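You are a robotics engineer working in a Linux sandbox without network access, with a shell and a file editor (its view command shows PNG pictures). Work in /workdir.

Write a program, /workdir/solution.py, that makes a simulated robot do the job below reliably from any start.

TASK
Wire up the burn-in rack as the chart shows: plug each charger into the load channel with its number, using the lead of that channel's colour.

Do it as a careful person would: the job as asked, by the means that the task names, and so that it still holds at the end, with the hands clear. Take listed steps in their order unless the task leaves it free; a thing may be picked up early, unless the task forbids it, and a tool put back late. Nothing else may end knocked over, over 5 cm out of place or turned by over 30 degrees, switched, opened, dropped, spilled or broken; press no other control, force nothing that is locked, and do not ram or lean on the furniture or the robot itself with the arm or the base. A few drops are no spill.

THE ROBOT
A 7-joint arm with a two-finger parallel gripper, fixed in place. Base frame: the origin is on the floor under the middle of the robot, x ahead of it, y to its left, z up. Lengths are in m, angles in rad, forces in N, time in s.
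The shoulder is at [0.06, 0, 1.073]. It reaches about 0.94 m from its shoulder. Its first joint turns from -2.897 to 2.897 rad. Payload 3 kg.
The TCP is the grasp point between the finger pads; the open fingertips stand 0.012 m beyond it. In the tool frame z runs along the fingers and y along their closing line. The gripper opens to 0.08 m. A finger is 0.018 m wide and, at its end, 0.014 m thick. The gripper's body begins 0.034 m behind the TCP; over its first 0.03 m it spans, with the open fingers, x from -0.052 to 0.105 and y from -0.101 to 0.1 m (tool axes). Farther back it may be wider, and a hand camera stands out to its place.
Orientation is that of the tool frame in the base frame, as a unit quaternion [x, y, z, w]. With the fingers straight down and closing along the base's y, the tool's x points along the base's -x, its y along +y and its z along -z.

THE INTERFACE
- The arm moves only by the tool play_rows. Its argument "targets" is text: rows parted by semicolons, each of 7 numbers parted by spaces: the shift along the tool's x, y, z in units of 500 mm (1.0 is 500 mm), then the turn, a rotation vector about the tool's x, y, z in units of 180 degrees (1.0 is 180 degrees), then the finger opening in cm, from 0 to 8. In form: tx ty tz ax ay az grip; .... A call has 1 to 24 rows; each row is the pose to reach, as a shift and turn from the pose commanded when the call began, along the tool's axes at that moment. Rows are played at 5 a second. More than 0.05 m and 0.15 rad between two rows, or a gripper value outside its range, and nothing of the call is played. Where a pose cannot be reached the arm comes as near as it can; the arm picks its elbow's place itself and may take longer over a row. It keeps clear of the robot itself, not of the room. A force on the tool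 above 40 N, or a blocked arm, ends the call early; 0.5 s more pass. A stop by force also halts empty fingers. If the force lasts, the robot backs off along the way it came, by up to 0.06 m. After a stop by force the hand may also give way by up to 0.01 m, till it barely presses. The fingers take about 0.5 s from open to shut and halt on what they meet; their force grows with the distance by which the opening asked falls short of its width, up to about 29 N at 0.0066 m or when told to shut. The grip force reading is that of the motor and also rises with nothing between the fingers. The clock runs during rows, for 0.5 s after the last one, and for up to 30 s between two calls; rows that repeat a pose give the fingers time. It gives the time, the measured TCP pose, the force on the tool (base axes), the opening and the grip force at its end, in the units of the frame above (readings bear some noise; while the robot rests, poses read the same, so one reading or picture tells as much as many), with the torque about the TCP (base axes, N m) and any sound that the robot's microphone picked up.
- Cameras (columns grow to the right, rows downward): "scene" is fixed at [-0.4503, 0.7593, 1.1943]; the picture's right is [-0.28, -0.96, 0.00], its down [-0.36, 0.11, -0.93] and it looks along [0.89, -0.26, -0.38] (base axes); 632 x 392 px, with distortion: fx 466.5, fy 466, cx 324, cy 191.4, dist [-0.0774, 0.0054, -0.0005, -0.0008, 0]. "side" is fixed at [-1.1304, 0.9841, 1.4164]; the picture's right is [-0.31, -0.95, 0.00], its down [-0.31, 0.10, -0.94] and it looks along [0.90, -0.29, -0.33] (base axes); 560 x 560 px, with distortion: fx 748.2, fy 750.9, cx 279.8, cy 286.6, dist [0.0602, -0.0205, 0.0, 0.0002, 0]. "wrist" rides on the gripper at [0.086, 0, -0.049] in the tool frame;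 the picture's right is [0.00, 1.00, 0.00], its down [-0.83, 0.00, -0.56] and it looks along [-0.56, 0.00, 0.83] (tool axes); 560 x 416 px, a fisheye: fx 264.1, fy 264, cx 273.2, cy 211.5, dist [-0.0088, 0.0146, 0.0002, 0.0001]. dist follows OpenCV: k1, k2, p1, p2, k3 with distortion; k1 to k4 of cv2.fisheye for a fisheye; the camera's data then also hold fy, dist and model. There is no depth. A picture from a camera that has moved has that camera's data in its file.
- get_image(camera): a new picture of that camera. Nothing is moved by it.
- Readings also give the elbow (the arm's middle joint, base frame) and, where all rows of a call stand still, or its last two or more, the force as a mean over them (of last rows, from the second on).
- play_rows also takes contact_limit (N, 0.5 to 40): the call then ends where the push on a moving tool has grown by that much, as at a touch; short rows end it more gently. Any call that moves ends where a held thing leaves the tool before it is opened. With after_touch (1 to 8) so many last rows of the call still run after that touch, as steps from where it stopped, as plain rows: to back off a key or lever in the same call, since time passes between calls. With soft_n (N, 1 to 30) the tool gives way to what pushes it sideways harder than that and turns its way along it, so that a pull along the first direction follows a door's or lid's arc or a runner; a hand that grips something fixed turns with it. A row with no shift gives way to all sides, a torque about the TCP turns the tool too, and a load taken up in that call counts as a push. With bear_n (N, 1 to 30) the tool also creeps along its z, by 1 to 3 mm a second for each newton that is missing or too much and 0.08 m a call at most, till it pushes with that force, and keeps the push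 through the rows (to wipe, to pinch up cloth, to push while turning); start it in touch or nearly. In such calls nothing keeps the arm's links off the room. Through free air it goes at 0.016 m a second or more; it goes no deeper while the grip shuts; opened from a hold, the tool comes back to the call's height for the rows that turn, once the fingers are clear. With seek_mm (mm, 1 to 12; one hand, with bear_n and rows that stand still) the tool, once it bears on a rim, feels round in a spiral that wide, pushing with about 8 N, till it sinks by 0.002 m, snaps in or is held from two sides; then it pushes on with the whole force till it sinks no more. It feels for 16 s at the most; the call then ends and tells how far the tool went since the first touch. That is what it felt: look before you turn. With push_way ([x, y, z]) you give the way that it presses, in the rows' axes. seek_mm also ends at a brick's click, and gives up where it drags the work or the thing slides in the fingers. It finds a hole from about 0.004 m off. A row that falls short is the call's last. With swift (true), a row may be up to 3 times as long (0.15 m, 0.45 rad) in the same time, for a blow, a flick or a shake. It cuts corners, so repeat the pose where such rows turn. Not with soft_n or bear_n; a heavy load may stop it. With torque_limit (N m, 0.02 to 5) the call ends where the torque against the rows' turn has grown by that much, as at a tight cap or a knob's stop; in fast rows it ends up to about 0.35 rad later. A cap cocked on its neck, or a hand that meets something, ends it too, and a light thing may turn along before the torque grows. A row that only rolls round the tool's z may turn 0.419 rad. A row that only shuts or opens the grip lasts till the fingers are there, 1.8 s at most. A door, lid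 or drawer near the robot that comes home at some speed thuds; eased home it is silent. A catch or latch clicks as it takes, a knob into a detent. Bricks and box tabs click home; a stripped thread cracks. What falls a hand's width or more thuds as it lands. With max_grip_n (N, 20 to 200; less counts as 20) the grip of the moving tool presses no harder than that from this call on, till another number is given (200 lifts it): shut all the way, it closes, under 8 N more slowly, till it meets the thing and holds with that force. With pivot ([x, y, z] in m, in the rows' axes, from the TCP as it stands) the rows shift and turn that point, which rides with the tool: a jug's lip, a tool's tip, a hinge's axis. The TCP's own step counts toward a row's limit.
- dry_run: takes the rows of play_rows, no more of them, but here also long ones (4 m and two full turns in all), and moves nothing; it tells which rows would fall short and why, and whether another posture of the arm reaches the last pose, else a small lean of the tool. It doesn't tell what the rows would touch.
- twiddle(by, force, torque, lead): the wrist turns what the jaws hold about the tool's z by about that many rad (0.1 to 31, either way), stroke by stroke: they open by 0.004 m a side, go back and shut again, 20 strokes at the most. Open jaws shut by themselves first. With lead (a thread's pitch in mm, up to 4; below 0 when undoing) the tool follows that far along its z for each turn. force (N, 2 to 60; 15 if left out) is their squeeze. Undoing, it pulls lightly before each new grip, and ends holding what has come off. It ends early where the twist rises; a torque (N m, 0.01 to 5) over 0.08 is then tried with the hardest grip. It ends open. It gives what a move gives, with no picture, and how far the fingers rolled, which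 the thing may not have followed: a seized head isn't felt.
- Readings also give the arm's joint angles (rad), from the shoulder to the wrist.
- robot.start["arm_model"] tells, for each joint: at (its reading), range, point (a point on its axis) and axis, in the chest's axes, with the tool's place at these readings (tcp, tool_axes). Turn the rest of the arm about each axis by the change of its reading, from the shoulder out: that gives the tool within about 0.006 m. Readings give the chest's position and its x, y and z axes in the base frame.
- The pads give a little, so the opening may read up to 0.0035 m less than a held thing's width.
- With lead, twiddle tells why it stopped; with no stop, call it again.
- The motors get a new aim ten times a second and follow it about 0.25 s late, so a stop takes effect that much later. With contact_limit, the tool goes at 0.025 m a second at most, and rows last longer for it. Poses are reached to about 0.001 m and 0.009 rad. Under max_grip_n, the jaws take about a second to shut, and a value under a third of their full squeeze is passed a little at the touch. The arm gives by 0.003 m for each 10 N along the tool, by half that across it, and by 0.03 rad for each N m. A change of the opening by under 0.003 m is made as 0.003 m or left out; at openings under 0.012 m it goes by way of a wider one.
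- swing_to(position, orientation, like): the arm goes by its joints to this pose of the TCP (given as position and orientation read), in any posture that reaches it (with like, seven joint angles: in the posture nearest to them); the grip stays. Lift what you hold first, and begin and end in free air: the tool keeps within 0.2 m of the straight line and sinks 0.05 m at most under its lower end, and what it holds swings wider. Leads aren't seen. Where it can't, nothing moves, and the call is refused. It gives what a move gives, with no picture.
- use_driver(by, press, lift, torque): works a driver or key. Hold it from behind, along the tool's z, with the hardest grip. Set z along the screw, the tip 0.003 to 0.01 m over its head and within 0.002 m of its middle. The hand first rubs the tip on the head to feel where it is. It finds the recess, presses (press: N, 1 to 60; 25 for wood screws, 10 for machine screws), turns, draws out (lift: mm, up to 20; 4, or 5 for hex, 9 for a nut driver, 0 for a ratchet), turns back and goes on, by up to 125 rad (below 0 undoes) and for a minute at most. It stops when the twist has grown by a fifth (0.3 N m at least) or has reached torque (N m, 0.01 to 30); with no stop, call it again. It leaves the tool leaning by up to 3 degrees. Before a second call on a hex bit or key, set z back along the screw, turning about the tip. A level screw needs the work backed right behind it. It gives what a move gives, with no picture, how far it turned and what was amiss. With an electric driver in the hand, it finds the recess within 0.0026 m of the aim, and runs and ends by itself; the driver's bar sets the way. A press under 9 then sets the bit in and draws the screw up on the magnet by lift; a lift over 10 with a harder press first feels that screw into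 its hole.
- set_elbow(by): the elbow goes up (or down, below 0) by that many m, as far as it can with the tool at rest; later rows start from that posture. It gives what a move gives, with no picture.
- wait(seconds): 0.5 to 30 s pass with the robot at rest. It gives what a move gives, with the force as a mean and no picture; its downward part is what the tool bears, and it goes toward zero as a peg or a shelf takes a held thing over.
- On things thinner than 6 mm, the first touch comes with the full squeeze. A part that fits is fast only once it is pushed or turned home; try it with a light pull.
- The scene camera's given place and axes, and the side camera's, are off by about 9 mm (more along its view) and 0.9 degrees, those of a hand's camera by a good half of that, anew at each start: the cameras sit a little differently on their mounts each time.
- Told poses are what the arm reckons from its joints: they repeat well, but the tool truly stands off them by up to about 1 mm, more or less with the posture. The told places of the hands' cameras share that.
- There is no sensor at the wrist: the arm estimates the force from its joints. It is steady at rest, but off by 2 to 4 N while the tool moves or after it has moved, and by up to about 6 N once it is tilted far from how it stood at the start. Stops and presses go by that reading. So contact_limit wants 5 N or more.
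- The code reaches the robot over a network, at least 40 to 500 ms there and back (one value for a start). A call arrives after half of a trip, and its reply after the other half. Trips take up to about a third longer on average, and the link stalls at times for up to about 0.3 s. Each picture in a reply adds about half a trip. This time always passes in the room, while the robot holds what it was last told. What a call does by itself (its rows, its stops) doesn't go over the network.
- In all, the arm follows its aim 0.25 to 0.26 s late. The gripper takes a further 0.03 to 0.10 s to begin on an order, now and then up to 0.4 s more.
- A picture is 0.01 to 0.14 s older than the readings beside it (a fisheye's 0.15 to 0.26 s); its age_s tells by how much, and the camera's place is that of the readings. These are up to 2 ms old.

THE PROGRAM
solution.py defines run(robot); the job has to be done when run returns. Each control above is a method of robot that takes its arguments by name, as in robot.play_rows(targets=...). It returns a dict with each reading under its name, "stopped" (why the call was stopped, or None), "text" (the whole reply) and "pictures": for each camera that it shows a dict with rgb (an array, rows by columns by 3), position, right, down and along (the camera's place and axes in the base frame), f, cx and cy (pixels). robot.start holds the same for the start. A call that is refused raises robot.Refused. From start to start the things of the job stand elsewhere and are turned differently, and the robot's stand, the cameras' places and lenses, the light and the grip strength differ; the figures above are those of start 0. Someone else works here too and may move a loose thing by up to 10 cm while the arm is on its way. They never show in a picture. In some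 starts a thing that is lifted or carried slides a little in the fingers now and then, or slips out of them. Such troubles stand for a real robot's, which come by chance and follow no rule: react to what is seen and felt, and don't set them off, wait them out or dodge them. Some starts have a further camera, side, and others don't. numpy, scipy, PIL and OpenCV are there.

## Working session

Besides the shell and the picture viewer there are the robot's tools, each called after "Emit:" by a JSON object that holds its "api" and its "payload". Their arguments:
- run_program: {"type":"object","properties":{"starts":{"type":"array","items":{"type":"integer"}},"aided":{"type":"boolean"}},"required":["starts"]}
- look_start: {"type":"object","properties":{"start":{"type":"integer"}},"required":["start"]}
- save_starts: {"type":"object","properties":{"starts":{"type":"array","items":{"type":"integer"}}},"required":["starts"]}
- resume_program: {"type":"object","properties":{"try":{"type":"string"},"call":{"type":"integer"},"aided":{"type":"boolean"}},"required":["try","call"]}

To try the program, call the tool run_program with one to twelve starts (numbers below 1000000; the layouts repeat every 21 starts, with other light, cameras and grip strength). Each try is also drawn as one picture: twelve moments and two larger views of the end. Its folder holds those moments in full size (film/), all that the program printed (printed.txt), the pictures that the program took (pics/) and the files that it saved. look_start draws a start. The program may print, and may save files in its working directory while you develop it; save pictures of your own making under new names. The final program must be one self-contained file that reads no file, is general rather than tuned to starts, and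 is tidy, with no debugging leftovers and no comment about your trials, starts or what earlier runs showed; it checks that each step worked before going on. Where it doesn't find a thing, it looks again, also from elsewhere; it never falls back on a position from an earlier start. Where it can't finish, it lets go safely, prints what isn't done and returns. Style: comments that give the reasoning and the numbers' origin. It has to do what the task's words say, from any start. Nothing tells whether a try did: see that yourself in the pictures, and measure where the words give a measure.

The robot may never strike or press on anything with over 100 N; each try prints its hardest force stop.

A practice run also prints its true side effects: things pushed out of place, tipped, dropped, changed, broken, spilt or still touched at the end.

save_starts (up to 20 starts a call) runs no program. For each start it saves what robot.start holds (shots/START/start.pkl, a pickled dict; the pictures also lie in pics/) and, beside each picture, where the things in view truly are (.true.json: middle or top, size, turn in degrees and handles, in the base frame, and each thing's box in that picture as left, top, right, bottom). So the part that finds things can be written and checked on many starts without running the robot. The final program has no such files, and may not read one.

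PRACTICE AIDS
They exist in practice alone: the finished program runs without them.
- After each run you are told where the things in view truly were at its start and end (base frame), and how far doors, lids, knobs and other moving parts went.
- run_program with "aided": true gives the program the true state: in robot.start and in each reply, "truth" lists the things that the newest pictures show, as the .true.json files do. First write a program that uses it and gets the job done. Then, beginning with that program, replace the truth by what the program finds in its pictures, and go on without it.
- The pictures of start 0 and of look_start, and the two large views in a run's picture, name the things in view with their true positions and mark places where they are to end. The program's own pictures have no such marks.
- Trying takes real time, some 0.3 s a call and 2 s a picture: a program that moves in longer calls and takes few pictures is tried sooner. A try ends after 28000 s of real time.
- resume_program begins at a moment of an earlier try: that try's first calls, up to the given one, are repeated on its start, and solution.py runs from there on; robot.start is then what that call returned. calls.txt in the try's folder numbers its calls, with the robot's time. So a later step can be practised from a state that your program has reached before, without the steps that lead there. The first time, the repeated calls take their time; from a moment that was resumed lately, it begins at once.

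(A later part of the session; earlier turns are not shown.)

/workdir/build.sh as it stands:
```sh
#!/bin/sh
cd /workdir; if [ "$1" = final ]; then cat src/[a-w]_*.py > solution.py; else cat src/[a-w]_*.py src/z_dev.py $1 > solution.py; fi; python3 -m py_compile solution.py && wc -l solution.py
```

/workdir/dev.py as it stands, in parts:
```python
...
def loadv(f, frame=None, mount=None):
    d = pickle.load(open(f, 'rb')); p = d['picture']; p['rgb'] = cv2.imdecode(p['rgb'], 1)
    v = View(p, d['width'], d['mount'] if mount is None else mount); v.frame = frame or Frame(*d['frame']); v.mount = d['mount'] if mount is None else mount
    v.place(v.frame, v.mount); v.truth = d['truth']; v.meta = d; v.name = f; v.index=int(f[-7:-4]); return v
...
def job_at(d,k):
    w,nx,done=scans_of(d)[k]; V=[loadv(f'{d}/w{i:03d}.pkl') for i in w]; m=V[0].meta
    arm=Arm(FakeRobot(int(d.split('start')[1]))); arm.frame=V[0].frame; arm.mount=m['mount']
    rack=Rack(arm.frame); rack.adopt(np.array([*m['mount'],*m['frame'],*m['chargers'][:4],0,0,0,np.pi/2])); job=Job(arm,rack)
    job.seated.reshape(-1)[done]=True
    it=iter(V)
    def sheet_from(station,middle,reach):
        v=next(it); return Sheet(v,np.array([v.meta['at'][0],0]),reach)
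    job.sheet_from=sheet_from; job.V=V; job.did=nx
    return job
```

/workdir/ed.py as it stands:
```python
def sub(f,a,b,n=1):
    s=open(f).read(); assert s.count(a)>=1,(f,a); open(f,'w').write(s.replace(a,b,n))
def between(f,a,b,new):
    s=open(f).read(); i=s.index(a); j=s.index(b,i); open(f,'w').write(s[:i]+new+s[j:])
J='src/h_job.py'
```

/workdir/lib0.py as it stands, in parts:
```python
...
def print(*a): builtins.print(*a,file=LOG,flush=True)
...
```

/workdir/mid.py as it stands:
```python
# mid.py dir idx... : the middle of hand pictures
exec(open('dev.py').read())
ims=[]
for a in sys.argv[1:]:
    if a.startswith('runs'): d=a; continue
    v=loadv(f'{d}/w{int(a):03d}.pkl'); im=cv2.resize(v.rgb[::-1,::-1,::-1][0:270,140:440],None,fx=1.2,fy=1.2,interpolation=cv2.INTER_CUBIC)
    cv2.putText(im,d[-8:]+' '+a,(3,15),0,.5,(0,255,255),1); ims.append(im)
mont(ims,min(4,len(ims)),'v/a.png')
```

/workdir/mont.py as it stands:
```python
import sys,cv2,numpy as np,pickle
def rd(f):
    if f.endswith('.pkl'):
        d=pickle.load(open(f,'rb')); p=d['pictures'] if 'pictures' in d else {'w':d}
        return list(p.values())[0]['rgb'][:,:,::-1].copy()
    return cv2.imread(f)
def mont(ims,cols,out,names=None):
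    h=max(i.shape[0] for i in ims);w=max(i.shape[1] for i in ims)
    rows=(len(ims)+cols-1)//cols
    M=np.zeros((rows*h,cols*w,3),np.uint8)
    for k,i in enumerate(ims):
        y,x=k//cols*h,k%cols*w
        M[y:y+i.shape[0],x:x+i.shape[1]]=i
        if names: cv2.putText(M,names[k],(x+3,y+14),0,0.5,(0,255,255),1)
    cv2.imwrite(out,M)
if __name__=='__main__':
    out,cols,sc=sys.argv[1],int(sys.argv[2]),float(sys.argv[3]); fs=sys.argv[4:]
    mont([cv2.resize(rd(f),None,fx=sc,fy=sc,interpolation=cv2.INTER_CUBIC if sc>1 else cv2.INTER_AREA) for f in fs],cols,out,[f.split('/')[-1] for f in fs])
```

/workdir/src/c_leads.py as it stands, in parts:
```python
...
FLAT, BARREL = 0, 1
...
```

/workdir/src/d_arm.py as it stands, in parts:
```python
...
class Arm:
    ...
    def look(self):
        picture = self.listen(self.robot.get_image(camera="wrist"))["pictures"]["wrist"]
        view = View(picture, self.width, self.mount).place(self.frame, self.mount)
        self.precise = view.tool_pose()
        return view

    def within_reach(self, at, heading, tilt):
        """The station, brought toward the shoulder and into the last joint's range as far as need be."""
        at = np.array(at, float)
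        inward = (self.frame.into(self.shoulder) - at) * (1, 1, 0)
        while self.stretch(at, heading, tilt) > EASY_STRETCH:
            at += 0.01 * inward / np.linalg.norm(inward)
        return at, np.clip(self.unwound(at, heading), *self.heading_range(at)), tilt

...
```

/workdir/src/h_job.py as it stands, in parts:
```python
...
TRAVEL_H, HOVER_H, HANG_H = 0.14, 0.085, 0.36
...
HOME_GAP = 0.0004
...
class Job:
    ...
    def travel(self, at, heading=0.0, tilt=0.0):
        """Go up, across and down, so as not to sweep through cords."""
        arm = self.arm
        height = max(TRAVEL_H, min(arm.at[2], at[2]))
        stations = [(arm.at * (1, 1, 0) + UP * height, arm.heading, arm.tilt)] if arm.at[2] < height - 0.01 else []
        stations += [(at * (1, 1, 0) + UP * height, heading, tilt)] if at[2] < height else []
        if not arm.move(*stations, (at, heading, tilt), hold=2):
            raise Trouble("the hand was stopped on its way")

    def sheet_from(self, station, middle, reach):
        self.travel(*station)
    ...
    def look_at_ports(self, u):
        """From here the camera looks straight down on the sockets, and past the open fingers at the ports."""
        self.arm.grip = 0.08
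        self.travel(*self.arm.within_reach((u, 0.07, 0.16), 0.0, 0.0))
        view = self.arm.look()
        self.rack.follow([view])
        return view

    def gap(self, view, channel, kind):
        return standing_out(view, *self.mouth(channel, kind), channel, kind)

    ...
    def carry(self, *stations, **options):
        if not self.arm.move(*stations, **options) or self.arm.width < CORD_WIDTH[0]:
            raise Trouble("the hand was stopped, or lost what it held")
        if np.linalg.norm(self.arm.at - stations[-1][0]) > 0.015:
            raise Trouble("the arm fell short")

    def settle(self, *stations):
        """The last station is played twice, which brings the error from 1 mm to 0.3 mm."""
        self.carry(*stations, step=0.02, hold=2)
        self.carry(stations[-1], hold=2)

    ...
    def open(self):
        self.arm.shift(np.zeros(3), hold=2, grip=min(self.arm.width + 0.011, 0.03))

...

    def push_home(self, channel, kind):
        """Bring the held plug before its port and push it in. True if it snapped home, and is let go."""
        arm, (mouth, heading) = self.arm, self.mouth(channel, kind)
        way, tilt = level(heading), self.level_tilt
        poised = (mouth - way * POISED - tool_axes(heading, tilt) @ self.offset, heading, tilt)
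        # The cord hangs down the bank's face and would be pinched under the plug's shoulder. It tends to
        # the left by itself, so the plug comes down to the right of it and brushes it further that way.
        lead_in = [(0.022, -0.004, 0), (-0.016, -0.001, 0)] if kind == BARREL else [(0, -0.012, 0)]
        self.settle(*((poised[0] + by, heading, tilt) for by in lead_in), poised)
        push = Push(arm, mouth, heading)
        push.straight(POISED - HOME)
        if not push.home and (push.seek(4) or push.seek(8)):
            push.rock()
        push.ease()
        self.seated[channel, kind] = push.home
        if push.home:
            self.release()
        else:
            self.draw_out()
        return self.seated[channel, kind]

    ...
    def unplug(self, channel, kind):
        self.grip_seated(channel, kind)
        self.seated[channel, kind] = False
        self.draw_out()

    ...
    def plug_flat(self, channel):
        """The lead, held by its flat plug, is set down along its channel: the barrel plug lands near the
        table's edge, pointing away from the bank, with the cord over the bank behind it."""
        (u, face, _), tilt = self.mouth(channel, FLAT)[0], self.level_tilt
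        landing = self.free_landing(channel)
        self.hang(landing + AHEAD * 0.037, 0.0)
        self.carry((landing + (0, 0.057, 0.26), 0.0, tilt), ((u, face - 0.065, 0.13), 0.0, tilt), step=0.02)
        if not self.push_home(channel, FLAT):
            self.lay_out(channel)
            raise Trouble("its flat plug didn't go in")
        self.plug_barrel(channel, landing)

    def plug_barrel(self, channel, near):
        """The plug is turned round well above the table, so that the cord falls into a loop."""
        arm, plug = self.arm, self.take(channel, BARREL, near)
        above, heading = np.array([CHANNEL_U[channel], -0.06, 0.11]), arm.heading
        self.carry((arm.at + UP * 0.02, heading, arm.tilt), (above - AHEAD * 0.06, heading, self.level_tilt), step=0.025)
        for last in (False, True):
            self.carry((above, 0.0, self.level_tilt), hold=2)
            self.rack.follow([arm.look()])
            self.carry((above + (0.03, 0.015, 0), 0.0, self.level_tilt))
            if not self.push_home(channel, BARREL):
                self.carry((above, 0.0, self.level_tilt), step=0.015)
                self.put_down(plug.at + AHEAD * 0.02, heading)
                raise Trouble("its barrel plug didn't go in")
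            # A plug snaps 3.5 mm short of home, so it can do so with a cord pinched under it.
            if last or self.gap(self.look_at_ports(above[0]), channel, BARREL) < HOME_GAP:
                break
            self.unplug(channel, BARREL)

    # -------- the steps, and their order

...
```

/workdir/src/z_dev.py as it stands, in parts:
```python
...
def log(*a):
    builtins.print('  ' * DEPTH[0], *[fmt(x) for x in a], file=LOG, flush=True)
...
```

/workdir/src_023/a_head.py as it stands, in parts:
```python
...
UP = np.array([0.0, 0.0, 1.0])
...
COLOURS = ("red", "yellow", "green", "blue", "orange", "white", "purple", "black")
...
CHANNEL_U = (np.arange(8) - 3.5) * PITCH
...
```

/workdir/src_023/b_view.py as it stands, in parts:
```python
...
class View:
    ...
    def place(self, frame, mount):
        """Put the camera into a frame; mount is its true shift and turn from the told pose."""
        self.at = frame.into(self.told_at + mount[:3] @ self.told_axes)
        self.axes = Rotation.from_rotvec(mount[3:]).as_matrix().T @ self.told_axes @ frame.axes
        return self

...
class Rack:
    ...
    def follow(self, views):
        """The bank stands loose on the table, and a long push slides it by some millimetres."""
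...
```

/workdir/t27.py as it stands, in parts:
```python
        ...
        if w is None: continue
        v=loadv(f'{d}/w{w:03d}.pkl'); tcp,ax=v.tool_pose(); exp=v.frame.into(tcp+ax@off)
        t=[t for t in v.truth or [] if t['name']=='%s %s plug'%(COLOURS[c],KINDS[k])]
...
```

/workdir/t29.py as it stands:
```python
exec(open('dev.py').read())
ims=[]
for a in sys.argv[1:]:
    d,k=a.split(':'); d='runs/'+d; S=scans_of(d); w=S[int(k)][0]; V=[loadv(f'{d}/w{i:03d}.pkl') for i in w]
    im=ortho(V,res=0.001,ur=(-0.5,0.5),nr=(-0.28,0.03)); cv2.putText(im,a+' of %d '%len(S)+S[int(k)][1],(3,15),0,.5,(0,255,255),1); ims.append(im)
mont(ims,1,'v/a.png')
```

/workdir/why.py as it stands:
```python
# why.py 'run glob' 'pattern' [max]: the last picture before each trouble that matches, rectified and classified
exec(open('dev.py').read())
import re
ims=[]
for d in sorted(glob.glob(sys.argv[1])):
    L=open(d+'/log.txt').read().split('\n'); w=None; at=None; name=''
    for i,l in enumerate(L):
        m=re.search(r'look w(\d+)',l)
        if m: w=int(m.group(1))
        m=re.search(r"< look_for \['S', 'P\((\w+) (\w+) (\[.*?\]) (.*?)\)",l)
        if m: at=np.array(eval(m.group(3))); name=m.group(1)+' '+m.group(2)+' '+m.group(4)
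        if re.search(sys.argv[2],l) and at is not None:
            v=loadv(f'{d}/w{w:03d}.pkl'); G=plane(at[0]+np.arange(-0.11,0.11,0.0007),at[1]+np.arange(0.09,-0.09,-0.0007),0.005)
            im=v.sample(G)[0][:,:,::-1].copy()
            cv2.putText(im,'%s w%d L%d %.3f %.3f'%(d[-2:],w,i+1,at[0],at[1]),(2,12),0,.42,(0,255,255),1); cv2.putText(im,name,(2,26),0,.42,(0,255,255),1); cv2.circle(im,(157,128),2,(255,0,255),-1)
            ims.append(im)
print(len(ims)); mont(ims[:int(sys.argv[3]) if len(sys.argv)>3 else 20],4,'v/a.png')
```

```bash
cd /workdir && cat > brief.sh <<'E'
#!/bin/sh
# brief.sh dir from to : the log without the moves that went as planned
sed -n "${2:-1},${3:-9999}p" $1/log.txt | grep -nE "[<>!] |stopped|heard|SWING" | grep -vE "> (take|look_for|free_|choose|scan|shut_on|gap)|< (scan|free|look_for)|TRUE" | sed -e 's/ Q \[[^]]*\]//' -e 's/stopped in row \([0-9]*\): the force on the tool changed.*/TOUCH\1/' -e 's/the tool went since.*first touch//' | cut -c1-${W:-150}
E
chmod +x brief.sh; ./brief.sh runs/028_start17 1 330; python3 t29.py $(for k in 0 3 4 5 6; do echo 028_start17:$k; done)
```

```text
11: > wire 6 [0.0788, -0.1931, 0.0045] 
17:     > drag S P(purple flat [0.0799, -0.1927, 0.0045] h-1.87 p0.00 r0.00 m0.20) 
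19:       ! TROUBLE choose there is no room to grip its lead
20: > let_go 
33: > wire 6 [0.078, -0.1933, 0.0045] 
39:     > drag S P(purple flat [0.0771, -0.1932, 0.0045] h-1.86 p0.00 r0.00 m0.21) 
41:       ! TROUBLE choose there is no room to grip its lead
42: > let_go 
55: > lay_anew 6 
56:   > seize 6 
60:     < choose G([-0.0515, -0.1564, 0.0132] h1.20 t0.10 o0.0120 f0.0004 c4.83)
65:   > lay_out 6 
72:     > put_down [0.18, -0.13, 0.04] -1.5708 
88: > wire 6 [0.0857, -0.1499, 0.0045] 
100:   < take P(purple flat [0.0858, -0.1502, 0.0052] h0.79 p-0.02 r0.00 m0.03)
101:   > plug_flat 6 
107:     > push_home 6 0 
113:       #69 t870 24 at [139.4, 84.8, 120.8] miss 5.4 h-0.02 t0.11 q7 0.13 F [-0.2, -0.1, -1.5] w 0.015 {'contact_limit': 24} TOUCH21
116:       #72 t875 6 at [139.5, 86.9, 121.1] miss 2.3 h-0.02 t0.08 q7 0.12 F [-0.6, -10.3, 0.8] w 0.015 {'seek_mm': 4, 'bear_n': 24} : [0.0015, 0.001
120:     < push_home True
121:     > plug_barrel 6 [0.055, -0.177, 0.0] 
133:       < take P(purple barrel [0.093, -0.1607, 0.0056] h2.07 p-0.06 r-0.05 m0.03)
139:       > push_home 6 1 
145:         #91 t914 24 at [155.1, -20.1, 37.7] miss 8.4 h-0.00 t0.05 q7 0.02 F [-1.0, -1.7, -1.5] w 0.0101 {'contact_limit': 24} TOUCH20
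157:       < push_home False
159:       > put_down [0.093, -0.1407, 0.0056] 2.0647 
165:     ! TROUBLE plug_barrel its barrel plug didn't go in
166: > let_go 
170: SWING [0.0003, -0.1501, 0.3098] [0.97, -0.11, 0.04, 2.25, 0.01, 1.0, 0.2] None 1 | joint angles: [0.974, -0.106, 0.037, 2.251, 0.007, 0.995, 0.20
181: > lay_anew 5 
182:   > seize 5 
186:     < choose G([-0.1867, -0.1762, 0.0132] h2.49 t0.10 o0.0120 f0.0004 c5.61)
191:   > lay_out 5 
198:     > put_down [0.02, -0.13, 0.04] -1.5708 
214: > wire 5 [-0.083, -0.1622, 0.0045] 
226:   < take P(white flat [-0.0835, -0.1622, 0.0059] h0.95 p-0.09 r0.00 m0.14)
227:   > plug_flat 5 
233:     > push_home 5 0 
239:       #157 t1088 24 at [77.5, 74.3, 118.2] miss 12.0 h-0.02 t0.09 q7 0.05 F [-1.4, -6.1, -1.1] w 0.015 {'contact_limit': 24} TOUCH18
251:     < push_home False
252:     > lay_out 5 
259:       > put_down [-0.04, -0.13, 0.04] -1.5014 
265:   ! TROUBLE plug_flat its flat plug didn't go in
266: > let_go 
279: > lay_anew 5 
280:   > seize 5 
284:     < choose G([-0.0357, -0.1231, 0.0138] h-1.49 t0.10 o0.0230 f0.0010 c0.00)
289:   > lay_out 5 
296:     > put_down [0.02, -0.16, 0.04] -1.5708 
312: > wire 5 [0.0216, -0.1517, 0.0045] 
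324:     ! TROUBLE shut_on the fingers shut to 0.0168 m
325: > let_go 
```

View /workdir/v/a.png

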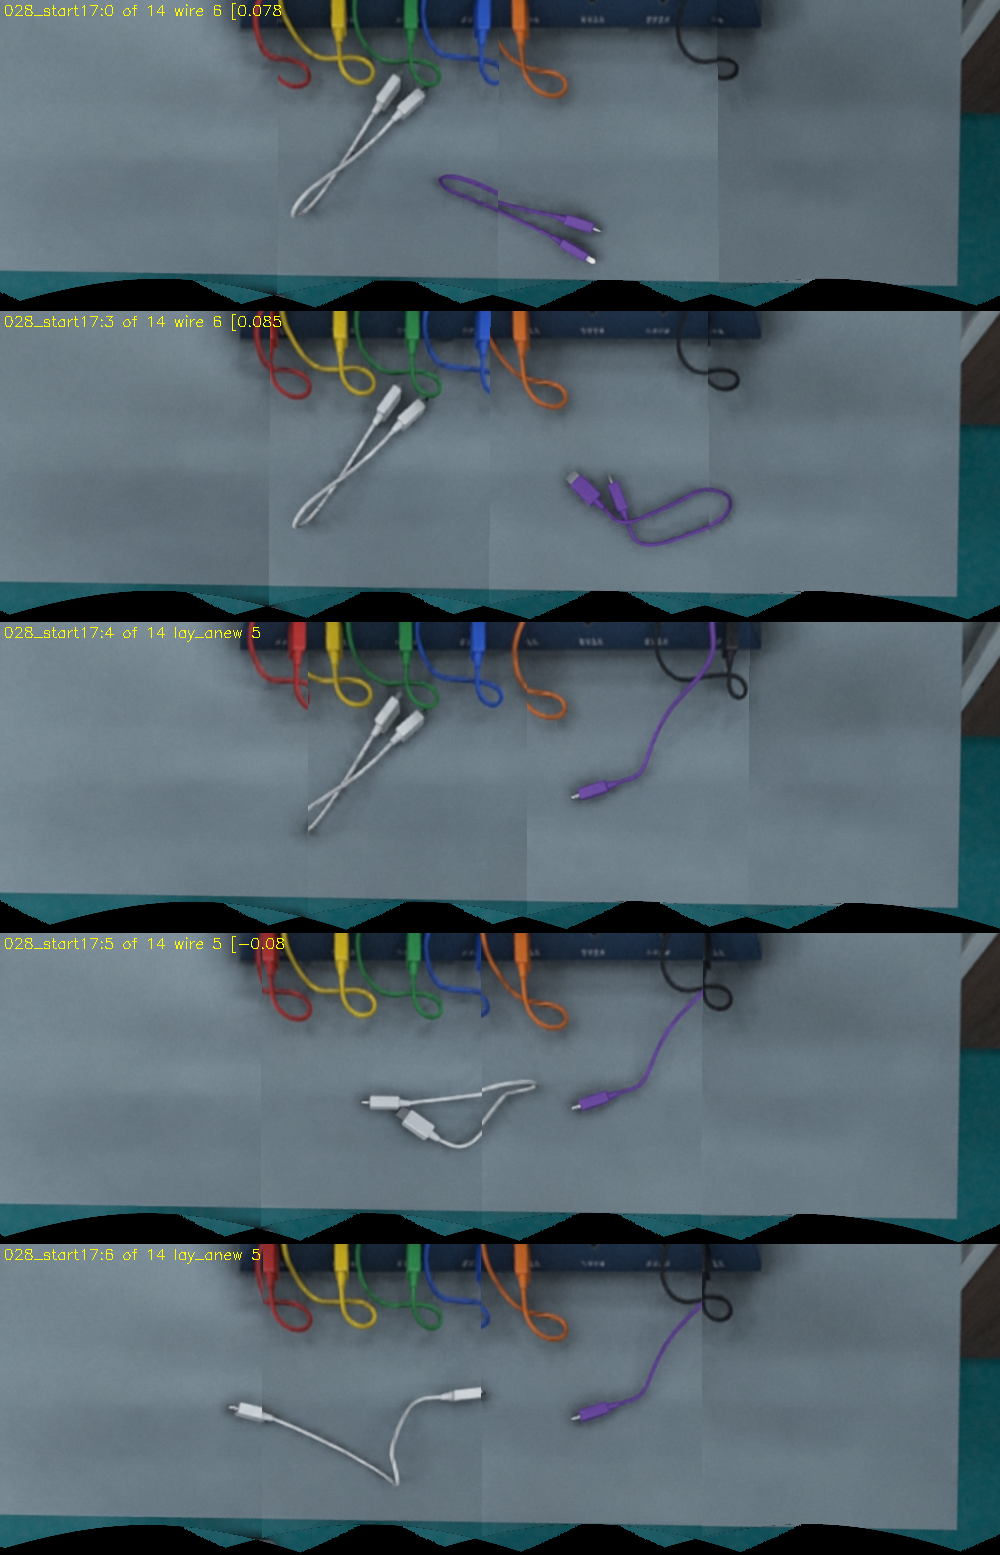

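```bash
cd /workdir && sed -n '139,157p;233,251p' runs/028_start17/log.txt | sed -e 's/ Q \[[^]]*\]//' -e 's/^ *//' | cut -c1-250;  W=130 ./brief.sh runs/028_start17 325 | head -120
```

```text
> push_home 6 1 
#87 t906 9 at [155.5, -30.5, 37.6] miss 1.1 h-0.00 t0.06 q7 0.02 F [0.2, -1.0, -0.9] w 0.0101 
#88 t908 3 at [155.5, -30.5, 37.7] miss 1.0 h-0.00 t0.06 q7 0.02 F [0.1, -0.9, -0.7] w 0.0101 
#89 t909 1 at [155.5, -30.5, 37.7] miss 0.0 h-0.00 t0.06 q7 0.02 F [0.1, -0.9, -0.7] w 0.0101 
look w025 [0.1557, -0.0307, 0.0376] t 908.9
POISED 25 [-0.0029, 0.0, 0.0072] 0.0618
#91 t914 24 at [155.1, -20.1, 37.7] miss 8.4 h-0.00 t0.05 q7 0.02 F [-1.0, -1.7, -1.5] w 0.0101 {'contact_limit': 24} stopped in row 20: the force on the tool changed by as much as was asked; the commanded pose now lies on the row's line, as far alon
#92 t916 1 at [155.1, -20.1, 37.7] miss 0.0 h-0.00 t0.05 q7 0.02 F [-1.0, -0.2, -3.1] w 0.0101 
#93 t917 2 at [154.9, -20.8, 37.7] miss 2.4 h-0.00 t0.05 q7 0.02 F [-1.2, 4.0, -5.3] w 0.0101 
#94 t934 6 at [155.1, -19.3, 38.0] miss 1.5 h0.00 t0.05 q7 0.02 F [-0.4, -9.5, -1.8] w 0.0101 {'seek_mm': 4, 'bear_n': 24} the tool went since the first touch: [0.0011, 0.0009, 0.0003]
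#95 t936 1 at [155.1, -19.3, 38.0] miss 0.0 h0.00 t0.05 q7 0.02 F [0.5, -14.6, -0.8] w 0.0101 
#96 t937 2 at [155.0, -19.3, 37.9] miss 2.2 h0.00 t0.06 q7 0.03 F [0.8, -8.1, -2.8] w 0.0101 
#97 t938 2 at [155.0, -19.8, 37.9] miss 2.6 h0.00 t0.06 q7 0.03 F [1.1, 0.7, -5.9] w 0.0101 
#98 t956 6 at [155.4, -19.4, 38.3] miss 0.6 h0.01 t0.05 q7 -0.01 F [0.3, -9.5, -1.1] w 0.0101 {'seek_mm': 8, 'bear_n': 24} the tool went since the first touch: [0.0005, 0.0, 0.0004]
#99 t957 1 at [155.4, -19.4, 38.3] miss 0.0 h0.01 t0.05 q7 -0.01 F [-2.6, -8.1, 0.4] w 0.0101 
#100 t958 2 at [155.4, -19.4, 38.3] miss 0.1 h0.01 t0.05 q7 -0.01 F [-2.8, -8.1, 0.4] w 0.0101 
#101 t961 9 at [157.4, -41.7, 40.1] miss 3.8 h-0.00 t0.06 q7 0.03 F [-1.1, -1.0, -1.7] w 0.0101 
#102 t963 3 at [157.8, -62.3, 68.9] miss 1.4 h0.01 t0.06 q7 -0.00 F [-0.4, -0.3, -2.6] w 0.0101 
< push_home False
> push_home 5 0 
#153 t1081 5 at [76.9, 66.6, 119.6] miss 1.1 h-0.01 t0.10 q7 0.05 F [-0.7, -0.1, -1.0] w 0.015 
#154 t1082 3 at [77.8, 67.0, 120.7] miss 0.5 h-0.01 t0.10 q7 0.05 F [-1.1, -0.5, -1.0] w 0.015 
#155 t1083 1 at [77.8, 67.0, 120.7] miss 0.0 h-0.01 t0.10 q7 0.05 F [-1.1, -0.5, -1.0] w 0.015 
look w037 [0.078, 0.067, 0.1207] t 1083.3
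POISED 37 [-0.0023, 0.0, 0.0091] 0.0974
#157 t1088 24 at [77.5, 74.3, 118.2] miss 12.0 h-0.02 t0.09 q7 0.05 F [-1.4, -6.1, -1.1] w 0.015 {'contact_limit': 24} stopped in row 18: the force on the tool changed by as much as was asked; the commanded pose now lies on the row's line, as far alo
#158 t1090 1 at [77.5, 74.3, 118.2] miss 0.0 h-0.02 t0.09 q7 0.05 F [-1.7, -5.2, -2.9] w 0.015 
#159 t1091 2 at [77.6, 71.8, 118.4] miss 0.6 h-0.02 t0.09 q7 0.05 F [-1.1, -2.0, -7.4] w 0.015 
#160 t1108 6 at [77.7, 74.4, 115.7] miss 3.7 h-0.00 t0.12 q7 0.05 F [-2.0, -8.4, -1.8] w 0.015 {'seek_mm': 4, 'bear_n': 24} the tool went since the first touch: [0.0013, 0.0004, -0.0025]
#161 t1109 1 at [77.7, 74.4, 115.7] miss 0.0 h-0.00 t0.12 q7 0.05 F [-0.4, -9.6, 1.4] w 0.015 
#162 t1111 2 at [77.7, 74.4, 115.7] miss 0.7 h-0.00 t0.13 q7 0.05 F [-1.3, -7.3, 2.5] w 0.015 
#163 t1112 2 at [78.2, 72.6, 115.8] miss 1.3 h-0.00 t0.13 q7 0.05 F [-0.6, -0.4, 0.5] w 0.015 
#164 t1130 6 at [78.2, 75.4, 117.6] miss 3.3 h0.02 t0.05 q7 0.03 F [-1.2, -8.5, -1.2] w 0.015 {'seek_mm': 8, 'bear_n': 24} the tool went since the first touch: [0.001, 0.0005, 0.0021]
#165 t1131 1 at [78.2, 75.4, 117.6] miss 0.0 h0.02 t0.05 q7 0.03 F [-4.2, -12.5, -2.2] w 0.015 
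#166 t1132 2 at [78.2, 75.4, 117.6] miss 1.8 h0.02 t0.06 q7 0.03 F [-4.7, -4.5, -4.5] w 0.015 
#167 t1135 9 at [81.0, 52.5, 120.4] miss 4.3 h0.01 t0.06 q7 0.03 F [-0.5, -0.5, -1.1] w 0.015 
#168 t1136 3 at [80.8, 31.8, 149.9] miss 1.0 h-0.00 t0.07 q7 0.05 F [-0.2, -0.7, -2.3] w 0.015 
< push_home False
1: > let_go 
14: > plug_barrel 6 [0.0935, -0.1388, 0.0072] 
26:   < take P(purple barrel [0.0943, -0.1386, 0.0063] h1.90 p-0.04 r0.05 m0.04)
32:   > push_home 6 1 
38:     #242 t1298 24 at [155.0, -19.9, 39.3] miss 6.5 h0.01 t0.13 q7 -0.31 F [-0.0, -1.6, -0.3] w 0.0101 {'contact_limit': 24} he
42:   < push_home True
47:   < gap 0.001
48:   > unplug 6 1 
54:     #252 t1316 9 at [155.1, -46.4, 39.7] miss 0.4 h0.00 t0.10 q7 -0.28 F [0.3, -1.3, -1.4] w 0.0101  heard: pop stops so far: 
60:   > push_home 6 1 
70:     #265 t1344 6 at [154.6, -20.3, 40.4] miss 1.6 h-0.03 t0.06 q7 -0.23 F [-0.9, -8.7, -0.0] w 0.0101 {'seek_mm': 4, 'bear_n':
74:   < push_home True
75: > inspect 
80:   < gap -0.001
82:   < gap -0.001
84:   < gap -0.001
86:   < gap -0.0015
91:   < gap -0.001
93:   < gap -0.0005
95:   < gap -0.0015
97:   < gap 0.0
102:   < gap -0.0015
104:   < gap -0.0015
106:   < gap inf
108:   < gap inf
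113:   < gap -0.001
115:   < gap 0.001
116:   > press 6 1 0.001 
125:     #283 t1376 24 at [155.1, -20.9, 40.7] miss 8.3 h0.00 t0.09 q7 -0.27 F [-1.9, -6.0, 1.1] w 0.0101 {'contact_limit': 24} st
131:   < gap -0.0015
133:   < gap 0.0
144: > wire 5 [0.0181, -0.1522, 0.0045] 
156:     ! TROUBLE shut_on the fingers shut to 0.0168 m
157: > let_go 
170: > lay_anew 5 
171:   > seize 5 
175:     < choose G([-0.219, -0.1859, 0.0138] h1.39 t0.10 o0.0230 f0.0010 c0.00)
180:   > lay_out 5 
187:     > put_down [-0.12, -0.13, 0.04] 1.5708 
203: > wire 5 [0.126, -0.1016, 0.0045] 
210:     ! TROUBLE look_for its flat plug isn't in sight
211: > let_go 
215: SWING [0.0005, -0.1501, 0.3098] [1.03, -0.11, -0.02, 2.25, 0.0, 1.0, 0.21] None 16, 2.251, 0.002, 0.997, 0.206] | elbow: [0.0
226: > wire 5 [0.1261, -0.1013, 0.0045] 
238:   < take P(white flat [0.1272, -0.1015, 0.0043] h-1.64 p-0.12 r0.00 m0.05)
239:   > plug_flat 5 
245:     > push_home 5 0 
255:       #369 t1554 6 at [77.4, 77.2, 121.5] miss 1.9 h-0.01 t0.50 q7 -0.26 F [-0.1, -10.6, -1.1] w 0.015 {'seek_mm': 4, 'bear_n
259:     < push_home True
260:     > plug_barrel 5 [0.043, -0.177, 0.0] 
273:       < take P(white barrel [0.0612, -0.1733, 0.0056] h-3.11 p-0.10 r-0.05 m0.05)
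280:       > push_home 5 1 
286:         #390 t1598 24 at [93.3, -20.4, 38.0] miss 8.7 h0.01 t0.09 q7 -0.42 F [-0.0, -2.3, -1.6] w 0.0101 {'contact_limit': 24
289:         #393 t1610 6 at [94.0, -21.4, 38.0] miss 1.4 h0.03 t0.09 q7 -0.43 F [0.6, -8.1, -0.6] w 0.0101 {'seek_mm': 4, 'bear_n
291:         #395 t1614 5 at [93.1, -16.2, 39.2] miss 4.9 h0.00 t0.04 q7 -0.36 F [-2.5, -17.2, 3.7] w 0.0101 {'bear_n': 24} heard:
296:       < push_home True
297:       #400 t1622 7 at [93.5, 69.5, 160.7] miss 1.0 h-0.00 t0.00 q7 -0.22 F [0.2, -0.3, -1.6] w 0.0801  heard: pop stops so fa
301:       < gap inf
302:       > unplug 5 1 
308:         ! TROUBLE shut_on the fingers shut to 0.0021 m
311: > let_go 
315: SWING [0.0001, -0.1502, 0.3103] [0.99, -0.11, 0.02, 2.25, 0.0, 1.0, 0.21] None 24, 2.251, 0.003, 0.997, 0.208] | elbow: [0.08
316: > inspect 
321:   < gap -0.001
323:   < gap -0.0015
325:   < gap -0.001
327:   < gap -0.0015
332:   < gap -0.0015
334:   < gap -0.0005
336:   < gap -0.001
338:   < gap -0.0005
343:   < gap -0.001
345:   < gap -0.0015
347:   < gap 0.004
348:   > press 5 0 0.004 
357:     #424 t1667 24 at [77.6, 81.0, 120.3] miss 7.1 h-0.01 t0.09 q7 0.07 F [-0.1, -3.2, 1.6] w 0.015 {'contact_limit': 24} stop
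362:   < gap 0.01
367:   < gap -0.001
369:   < gap 0.001
370:   > press 6 1 0.001 
385:   < gap -0.001
387:   < gap 0.0
398: > rehang 5 
399:   > unplug 5 0 
405:     #453 t1721 9 at [77.4, 51.3, 120.4] miss 1.0 h-0.02 t0.10 q7 0.16 F [0.8, 0.2, -1.0] w 0.015  heard: pop stops so far: 1,
407:   > plug_flat 5 
413:     > push_home 5 0 
419:       #462 t1743 24 at [77.2, 76.7, 120.6] miss 7.3 h-0.02 t0.09 q7 0.16 F [0.6, -3.2, 0.1] w 0.015 {'contact_limit': 24} hea
423:     < push_home True
424:     > plug_barrel 5 [0.033, -0.177, 0.0] 
436:       < take P(white barrel [0.0593, -0.16, 0.0046] h2.01 p-0.09 r-0.03 m0.03)
442:       > push_home 5 1 
448:         #481 t1782 24 at [93.0, -18.8, 37.3] miss 6.4 h0.00 t0.08 q7 0.02 F [0.6, 4.1, -4.5] w 0.0101 {'contact_limit': 24} s
451:         #484 t1787 6 at [93.0, -17.1, 37.2] miss 2.8 h0.00 t0.09 q7 0.02 F [0.2, -9.9, -1.4] w 0.0101 {'seek_mm': 4, 'bear_n'
455:       < push_home True
460:       < gap 0.0
461: > inspect 
466:   < gap -0.001
468:   < gap -0.001
470:   < gap -0.0005
472:   < gap -0.0015
477:   < gap -0.001
479:   < gap -0.0005
481:   < gap -0.001
483:   < gap -0.0005
488:   < gap -0.0015
490:   < gap -0.0015
492:   < gap -0.0015
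494:   < gap 0.0
499:   < gap -0.0015
501:   < gap 0.0005
503:   < gap -0.0015
505:   < gap 0.0
```

```bash
cd /workdir && grep -nE "look w|POISED|heard: pop|< gap 0.001" runs/028_start17/log.txt | sed -n '62,72p;92,112p' | cut -c1-70 | tr '\n' ';' | sed 's/  */ /g'
```

```text
368: look w057 [0.1557, 0.0707, 0.1598] t 1304.2;371: < gap 0.001;378: #252 t1316 9 at [155.1, -46.4, 39.7] miss 0.4 h0.00 t0.10 q7 ;381: look w058 [0.1551, -0.0602, 0.1103] t 1319.1;388: look w059 [0.1552, -0.0342, 0.0394] t 1326.2;389: POISED 59 [-0.0056, -0.0, 0.0089] 0.0962;401: look w060 [-0.1861, 0.0708, 0.1598] t 1352.0;412: look w061 [-0.0613, 0.0694, 0.1599] t 1354.9;423: look w062 [0.0615, 0.0698, 0.1603] t 1357.7;434: look w063 [0.1862, 0.0693, 0.1598] t 1360.5;439: < gap 0.001;542: look w082 [0.33, -0.1204, 0.1713] t 1498.9;544: look w083 [0.1096, -0.1198, 0.1705] t 1502.1;546: look w084 [-0.11, -0.1194, 0.1697] t 1505.5;548: look w085 [-0.3305, -0.1212, 0.1705] t 1508.8;554: look w086 [0.1963, -0.0572, 0.1508] t 1513.8;557: look w087 [0.1194, -0.1032, 0.0847] t 1518.5;573: look w088 [0.0779, 0.0606, 0.122] t 1540.1;574: POISED 88 [-0.003, -0.0, 0.0137] 0.5197;588: look w089 [0.1131, -0.1164, 0.1497] t 1560.6;592: look w090 [0.0623, -0.1689, 0.0854] t 1569.2;601: look w091 [0.0932, -0.0602, 0.1096] t 1585.3;608: look w092 [0.0934, -0.0308, 0.0391] t 1592.7;609: POISED 92 [-0.003, 0.0, 0.0078] 0.1003;621: #400 t1622 7 at [93.5, 69.5, 160.7] miss 1.0 h-0.00 t0.00 q;622: look w093 [0.0935, 0.0694, 0.1606] t 1622.2;642: look w094 [-0.1862, 0.0698, 0.1592] t 1645.6;653: look w095 [-0.0617, 0.0698, 0.1605] t 1648.5;664: look w096 [0.062, 0.0699, 0.1593] t 1651.2;679: look w097 [0.0775, 0.0761, 0.1201] t 1660.6;680: POISED 97 [-0.0052, -0.0, 0.009] 0.1014;688: look w098 [0.1865, 0.0708, 0.1593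] t 1673.0;
```

```bash
cd /workdir && python3 mid.py runs/028_start17 24 25 57 63 91 92 93 96 34 35 36 37
```

```text
(no output)
```

View /workdir/v/a.png

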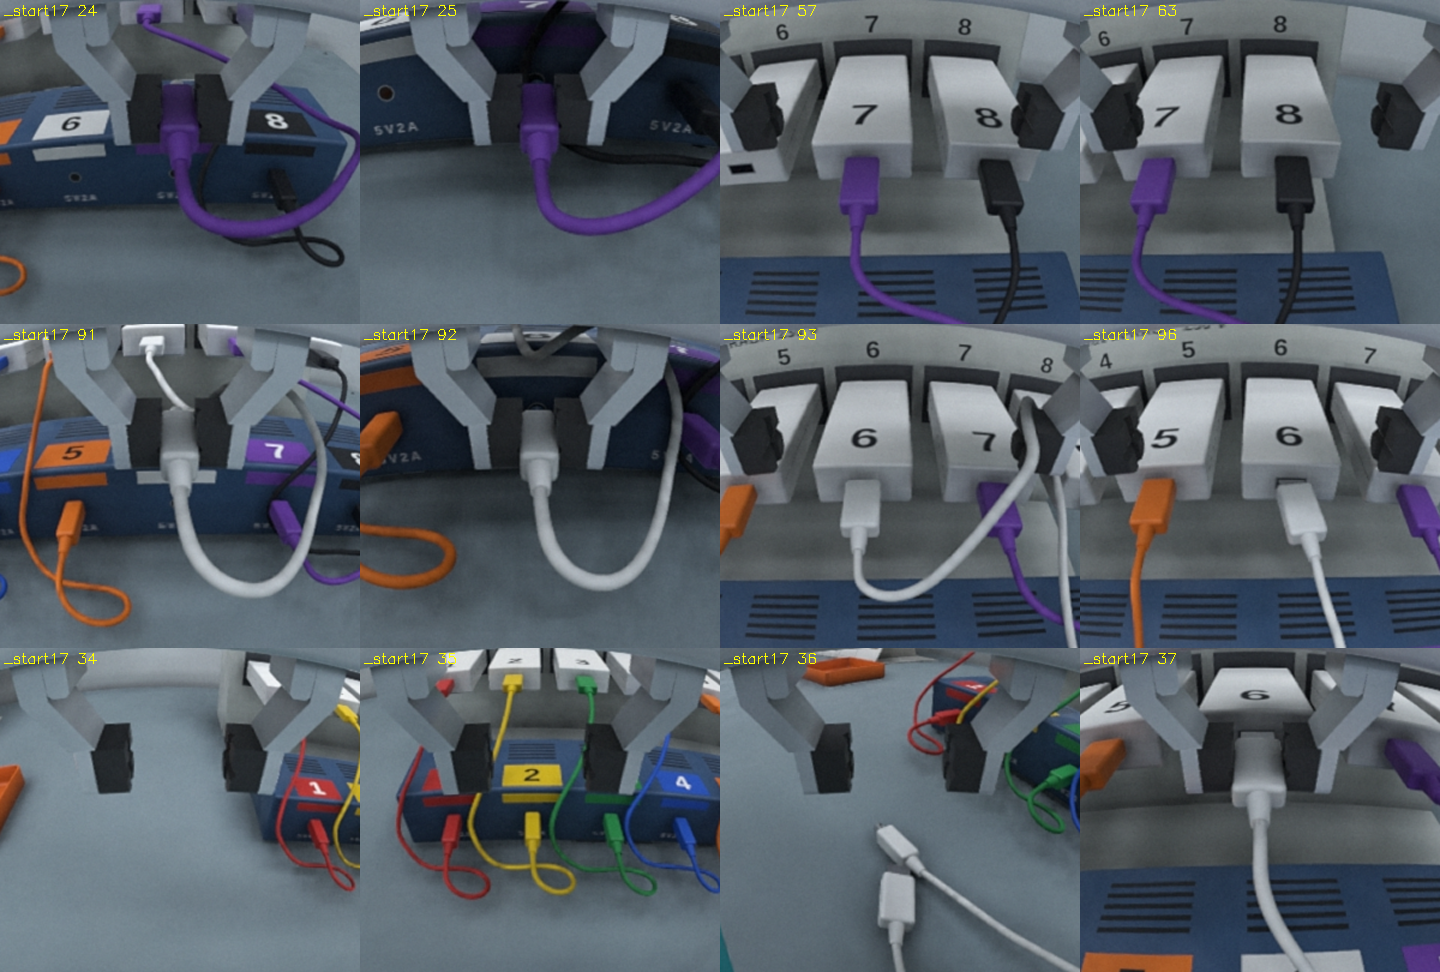

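```bash
cd /workdir && cat > t32.py <<'E'
exec(open('dev.py').read())
R=[]
for d in sorted(sum((glob.glob(a) for a in sys.argv[1:]),[])):
    L=open(d+'/log.txt').read().split('\n')
    for i,l in enumerate(L):
        m=re.search(r'< take P\((\w+) barrel (\[.*?\]) h(\S+) p\S+ r(\S+)',l)
        if not m: continue
        hh=[re.search(r' h(-?\d\.\d+) t.* w (\S+)',x) for x in L[i-1:i]][0]
        nxt='\n'.join(L[i+1:i+9])
        w=re.search(r'look w(\d+).*\n.*edges',nxt)
        if not w or not hh: continue
        R.append((float(hh.group(1)),d,int(w.group(1)),m.group(1),float(hh.group(2)),eval(m.group(2))[0]-CHANNEL_U[COLOURS.index(m.group(1))]))
R.sort(); ims=[]
for h,d,w,c,wd,du in R:
    v=loadv(f'{d}/w{w:03d}.pkl'); im=cv2.resize(v.rgb[::-1,::-1,::-1][0:270,130:460],None,fx=0.5,fy=0.5,interpolation=cv2.INTER_AREA)
    cv2.putText(im,'%s %s %.1f w%.0f o%.0f'%(d.split('start')[1],c[:3],h,wd*1000,v.meta['chargers'][0]*1000),(2,130),0,.4,(0,0,0),1); ims.append(im)
print(len(ims)); mont(ims,10,'v/a.png')
E
python3 t32.py 'runs/023_*' 'runs/028_*'
```

```text
97
```

View /workdir/v/a.png

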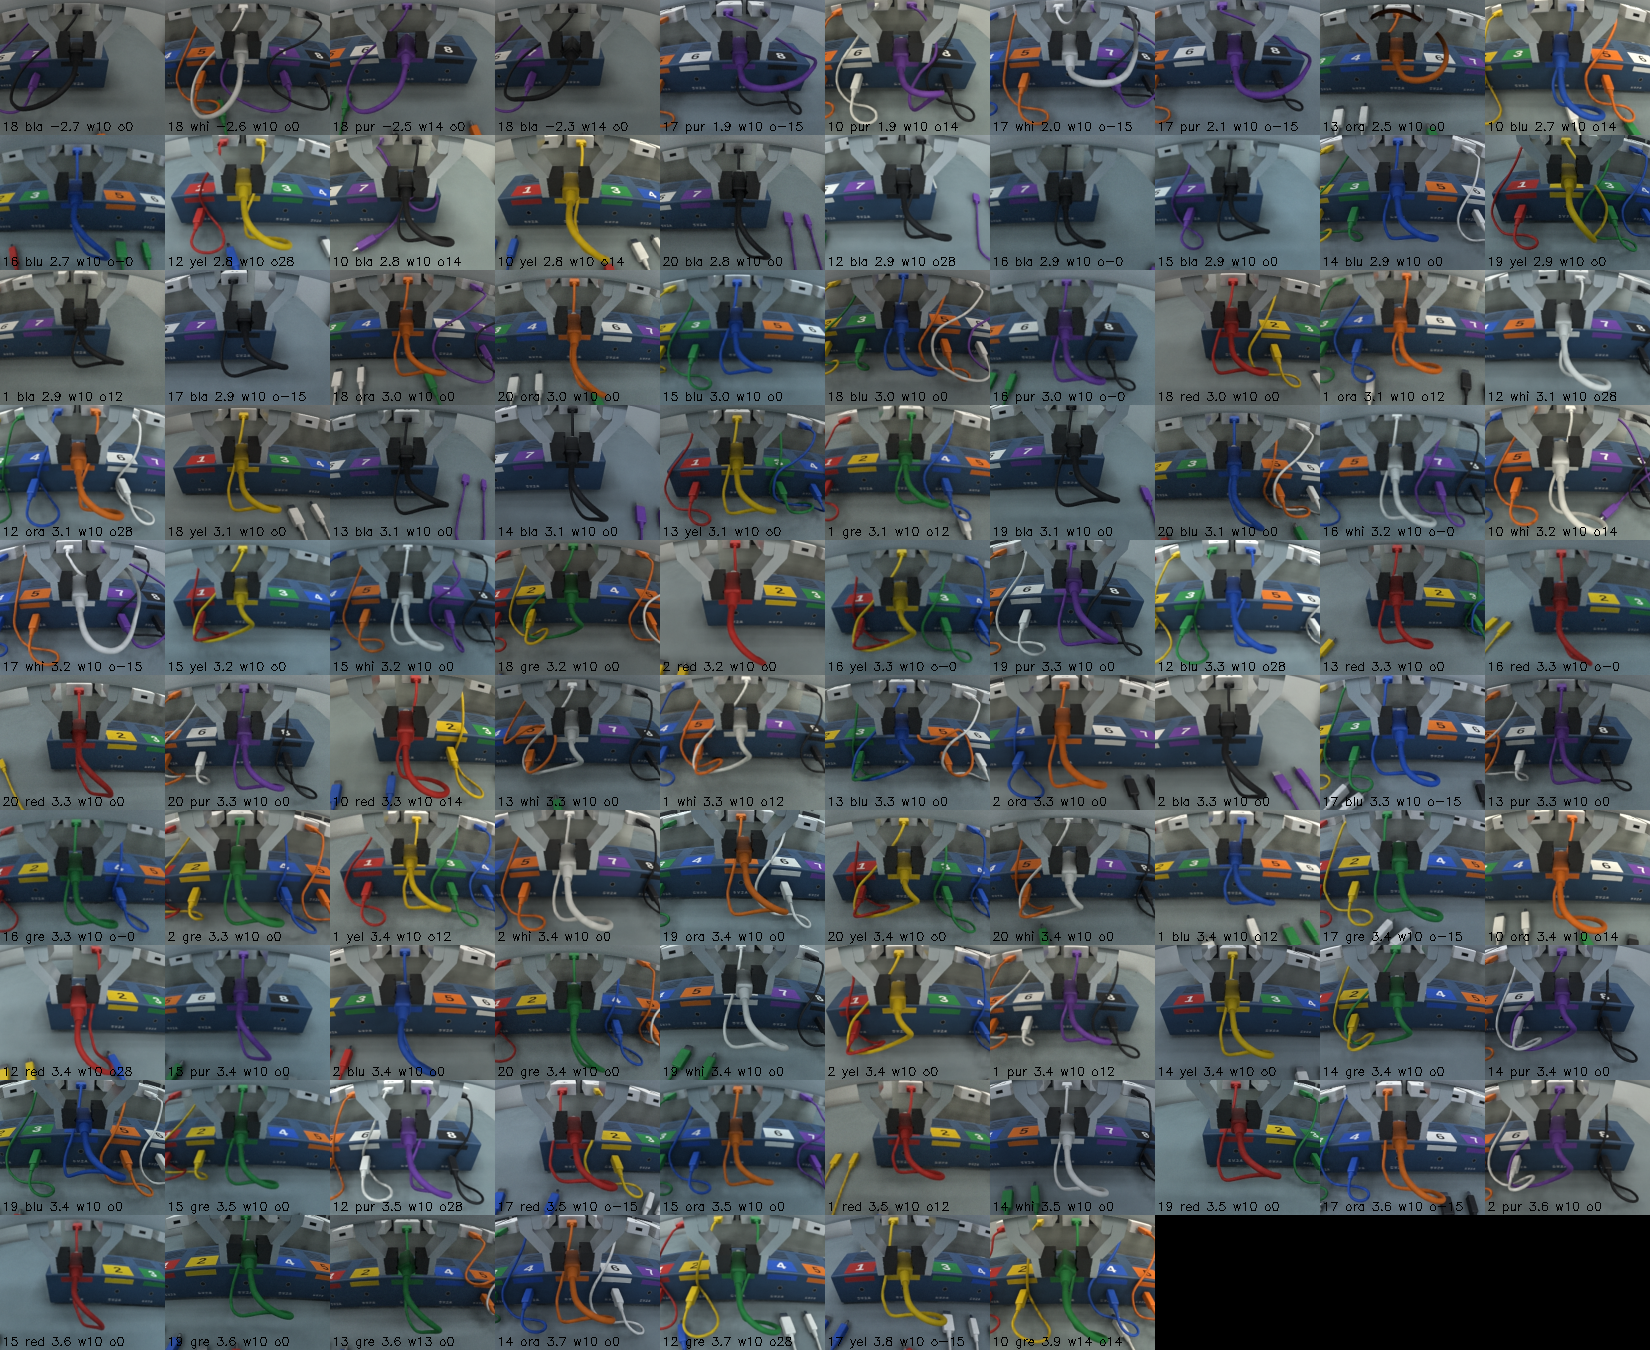

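```bash
cd /workdir && python3 fin3.py runs/028_start17 runs/027_start14; python3 - <<'E'
exec(open('/workdir/ed.py').read())
sub(J,'''    def push_home(self, channel, kind):
        """Bring the held plug before its port and push it in. True if it snapped home, and is let go."""''','''    def brushing(self, again):
        """The way to a socket, from the poised place. Cords hang down the bank's face and would be pinched
        under the plug's shoulder: the lead's own up to 0.04 left of its charger, the next one's a pitch
        further right. So the plug comes down between the two and brushes the nearer one aside."""
        between = np.clip(self.rack.chargers.origin[0] + 0.01, -0.02, 0.024)
        side = np.copysign(0.016, -between) * (-1) ** again
        return [(between, -0.015, 0.07), (between, -0.004, 0), (side, -0.001, 0)]

    def push_home(self, channel, kind, lead_in):
        """Bring the held plug before its port and push it in. True if it snapped home, and is let go."""''')
between(J,"        # The cord hangs down the bank's face and would be pinched under the plug's shoulder. It tends","        self.settle(*((poised","")
sub(J,"self.push_home(channel, FLAT):","self.push_home(channel, FLAT, [(0, -0.012, 0)]):")
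between(J,"        for last in (False, True):","                self.carry((above, 0.0, self.level_tilt), step=0.015)",'''        for attempt in range(3):
            self.carry((above, 0.0, self.level_tilt), hold=2)
            self.rack.follow([arm.look()])
            if not self.push_home(channel, BARREL, self.brushing(attempt + self.setbacks[channel])):
''')
between(J,"            if last or self.gap(","            self.unplug(channel, BARREL)\n\n    # ----",'''            if attempt == 2 or self.gap(self.look_at_ports(above[0]), channel, BARREL) < HOME_GAP * (1 + 2 * attempt):
                break
''')
between(J,'        self.arm.grip = 0.08\n        self.travel(*self.arm.within_reach((u, 0.07','        view = self.arm.look()','''        arm = self.arm
        at, heading, tilt = arm.within_reach((u, 0.07, 0.16), 0.0, 0.0)
        if arm.at[2] < TRAVEL_H:  # the cord may have looped up round the fingers: leave it straight upward
            self.travel(arm.at * (1, 1, 0) + UP * 0.21, heading, arm.tilt)
            self.travel(*arm.within_reach(at + UP * 0.04, heading, tilt))
        arm.grip = 0.08
        self.travel(at, heading, tilt)
''')
sub(J,"        view = self.arm.look()\n        self.rack.follow([view])","        view = arm.look()\n        self.rack.follow([view])")
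E
./build.sh
```

```text
1564 solution.py
```

View /workdir/v/a.png

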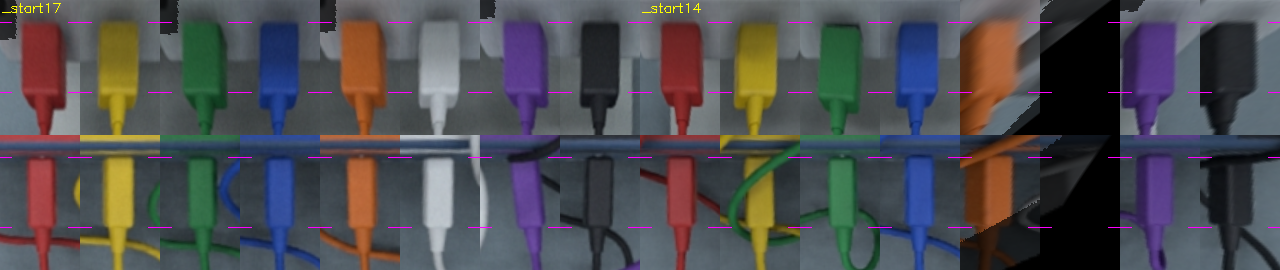

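```bash
cd /workdir && python3 why.py 'runs/023_start[12]0' "barrel plug can't" 8; cp v/a.png v/b.png; python3 why.py 'runs/023_start14' "barrel plug can't" 2; python3 -c "
import cv2,numpy as np
a,b=cv2.imread('v/b.png'),cv2.imread('v/a.png'); w=max(a.shape[1],b.shape[1]); cv2.imwrite('v/a.png',np.vstack([cv2.copyMakeBorder(x,0,0,0,w-x.shape[1],0) for x in (a,b)]))"
```

```text
5
14
```

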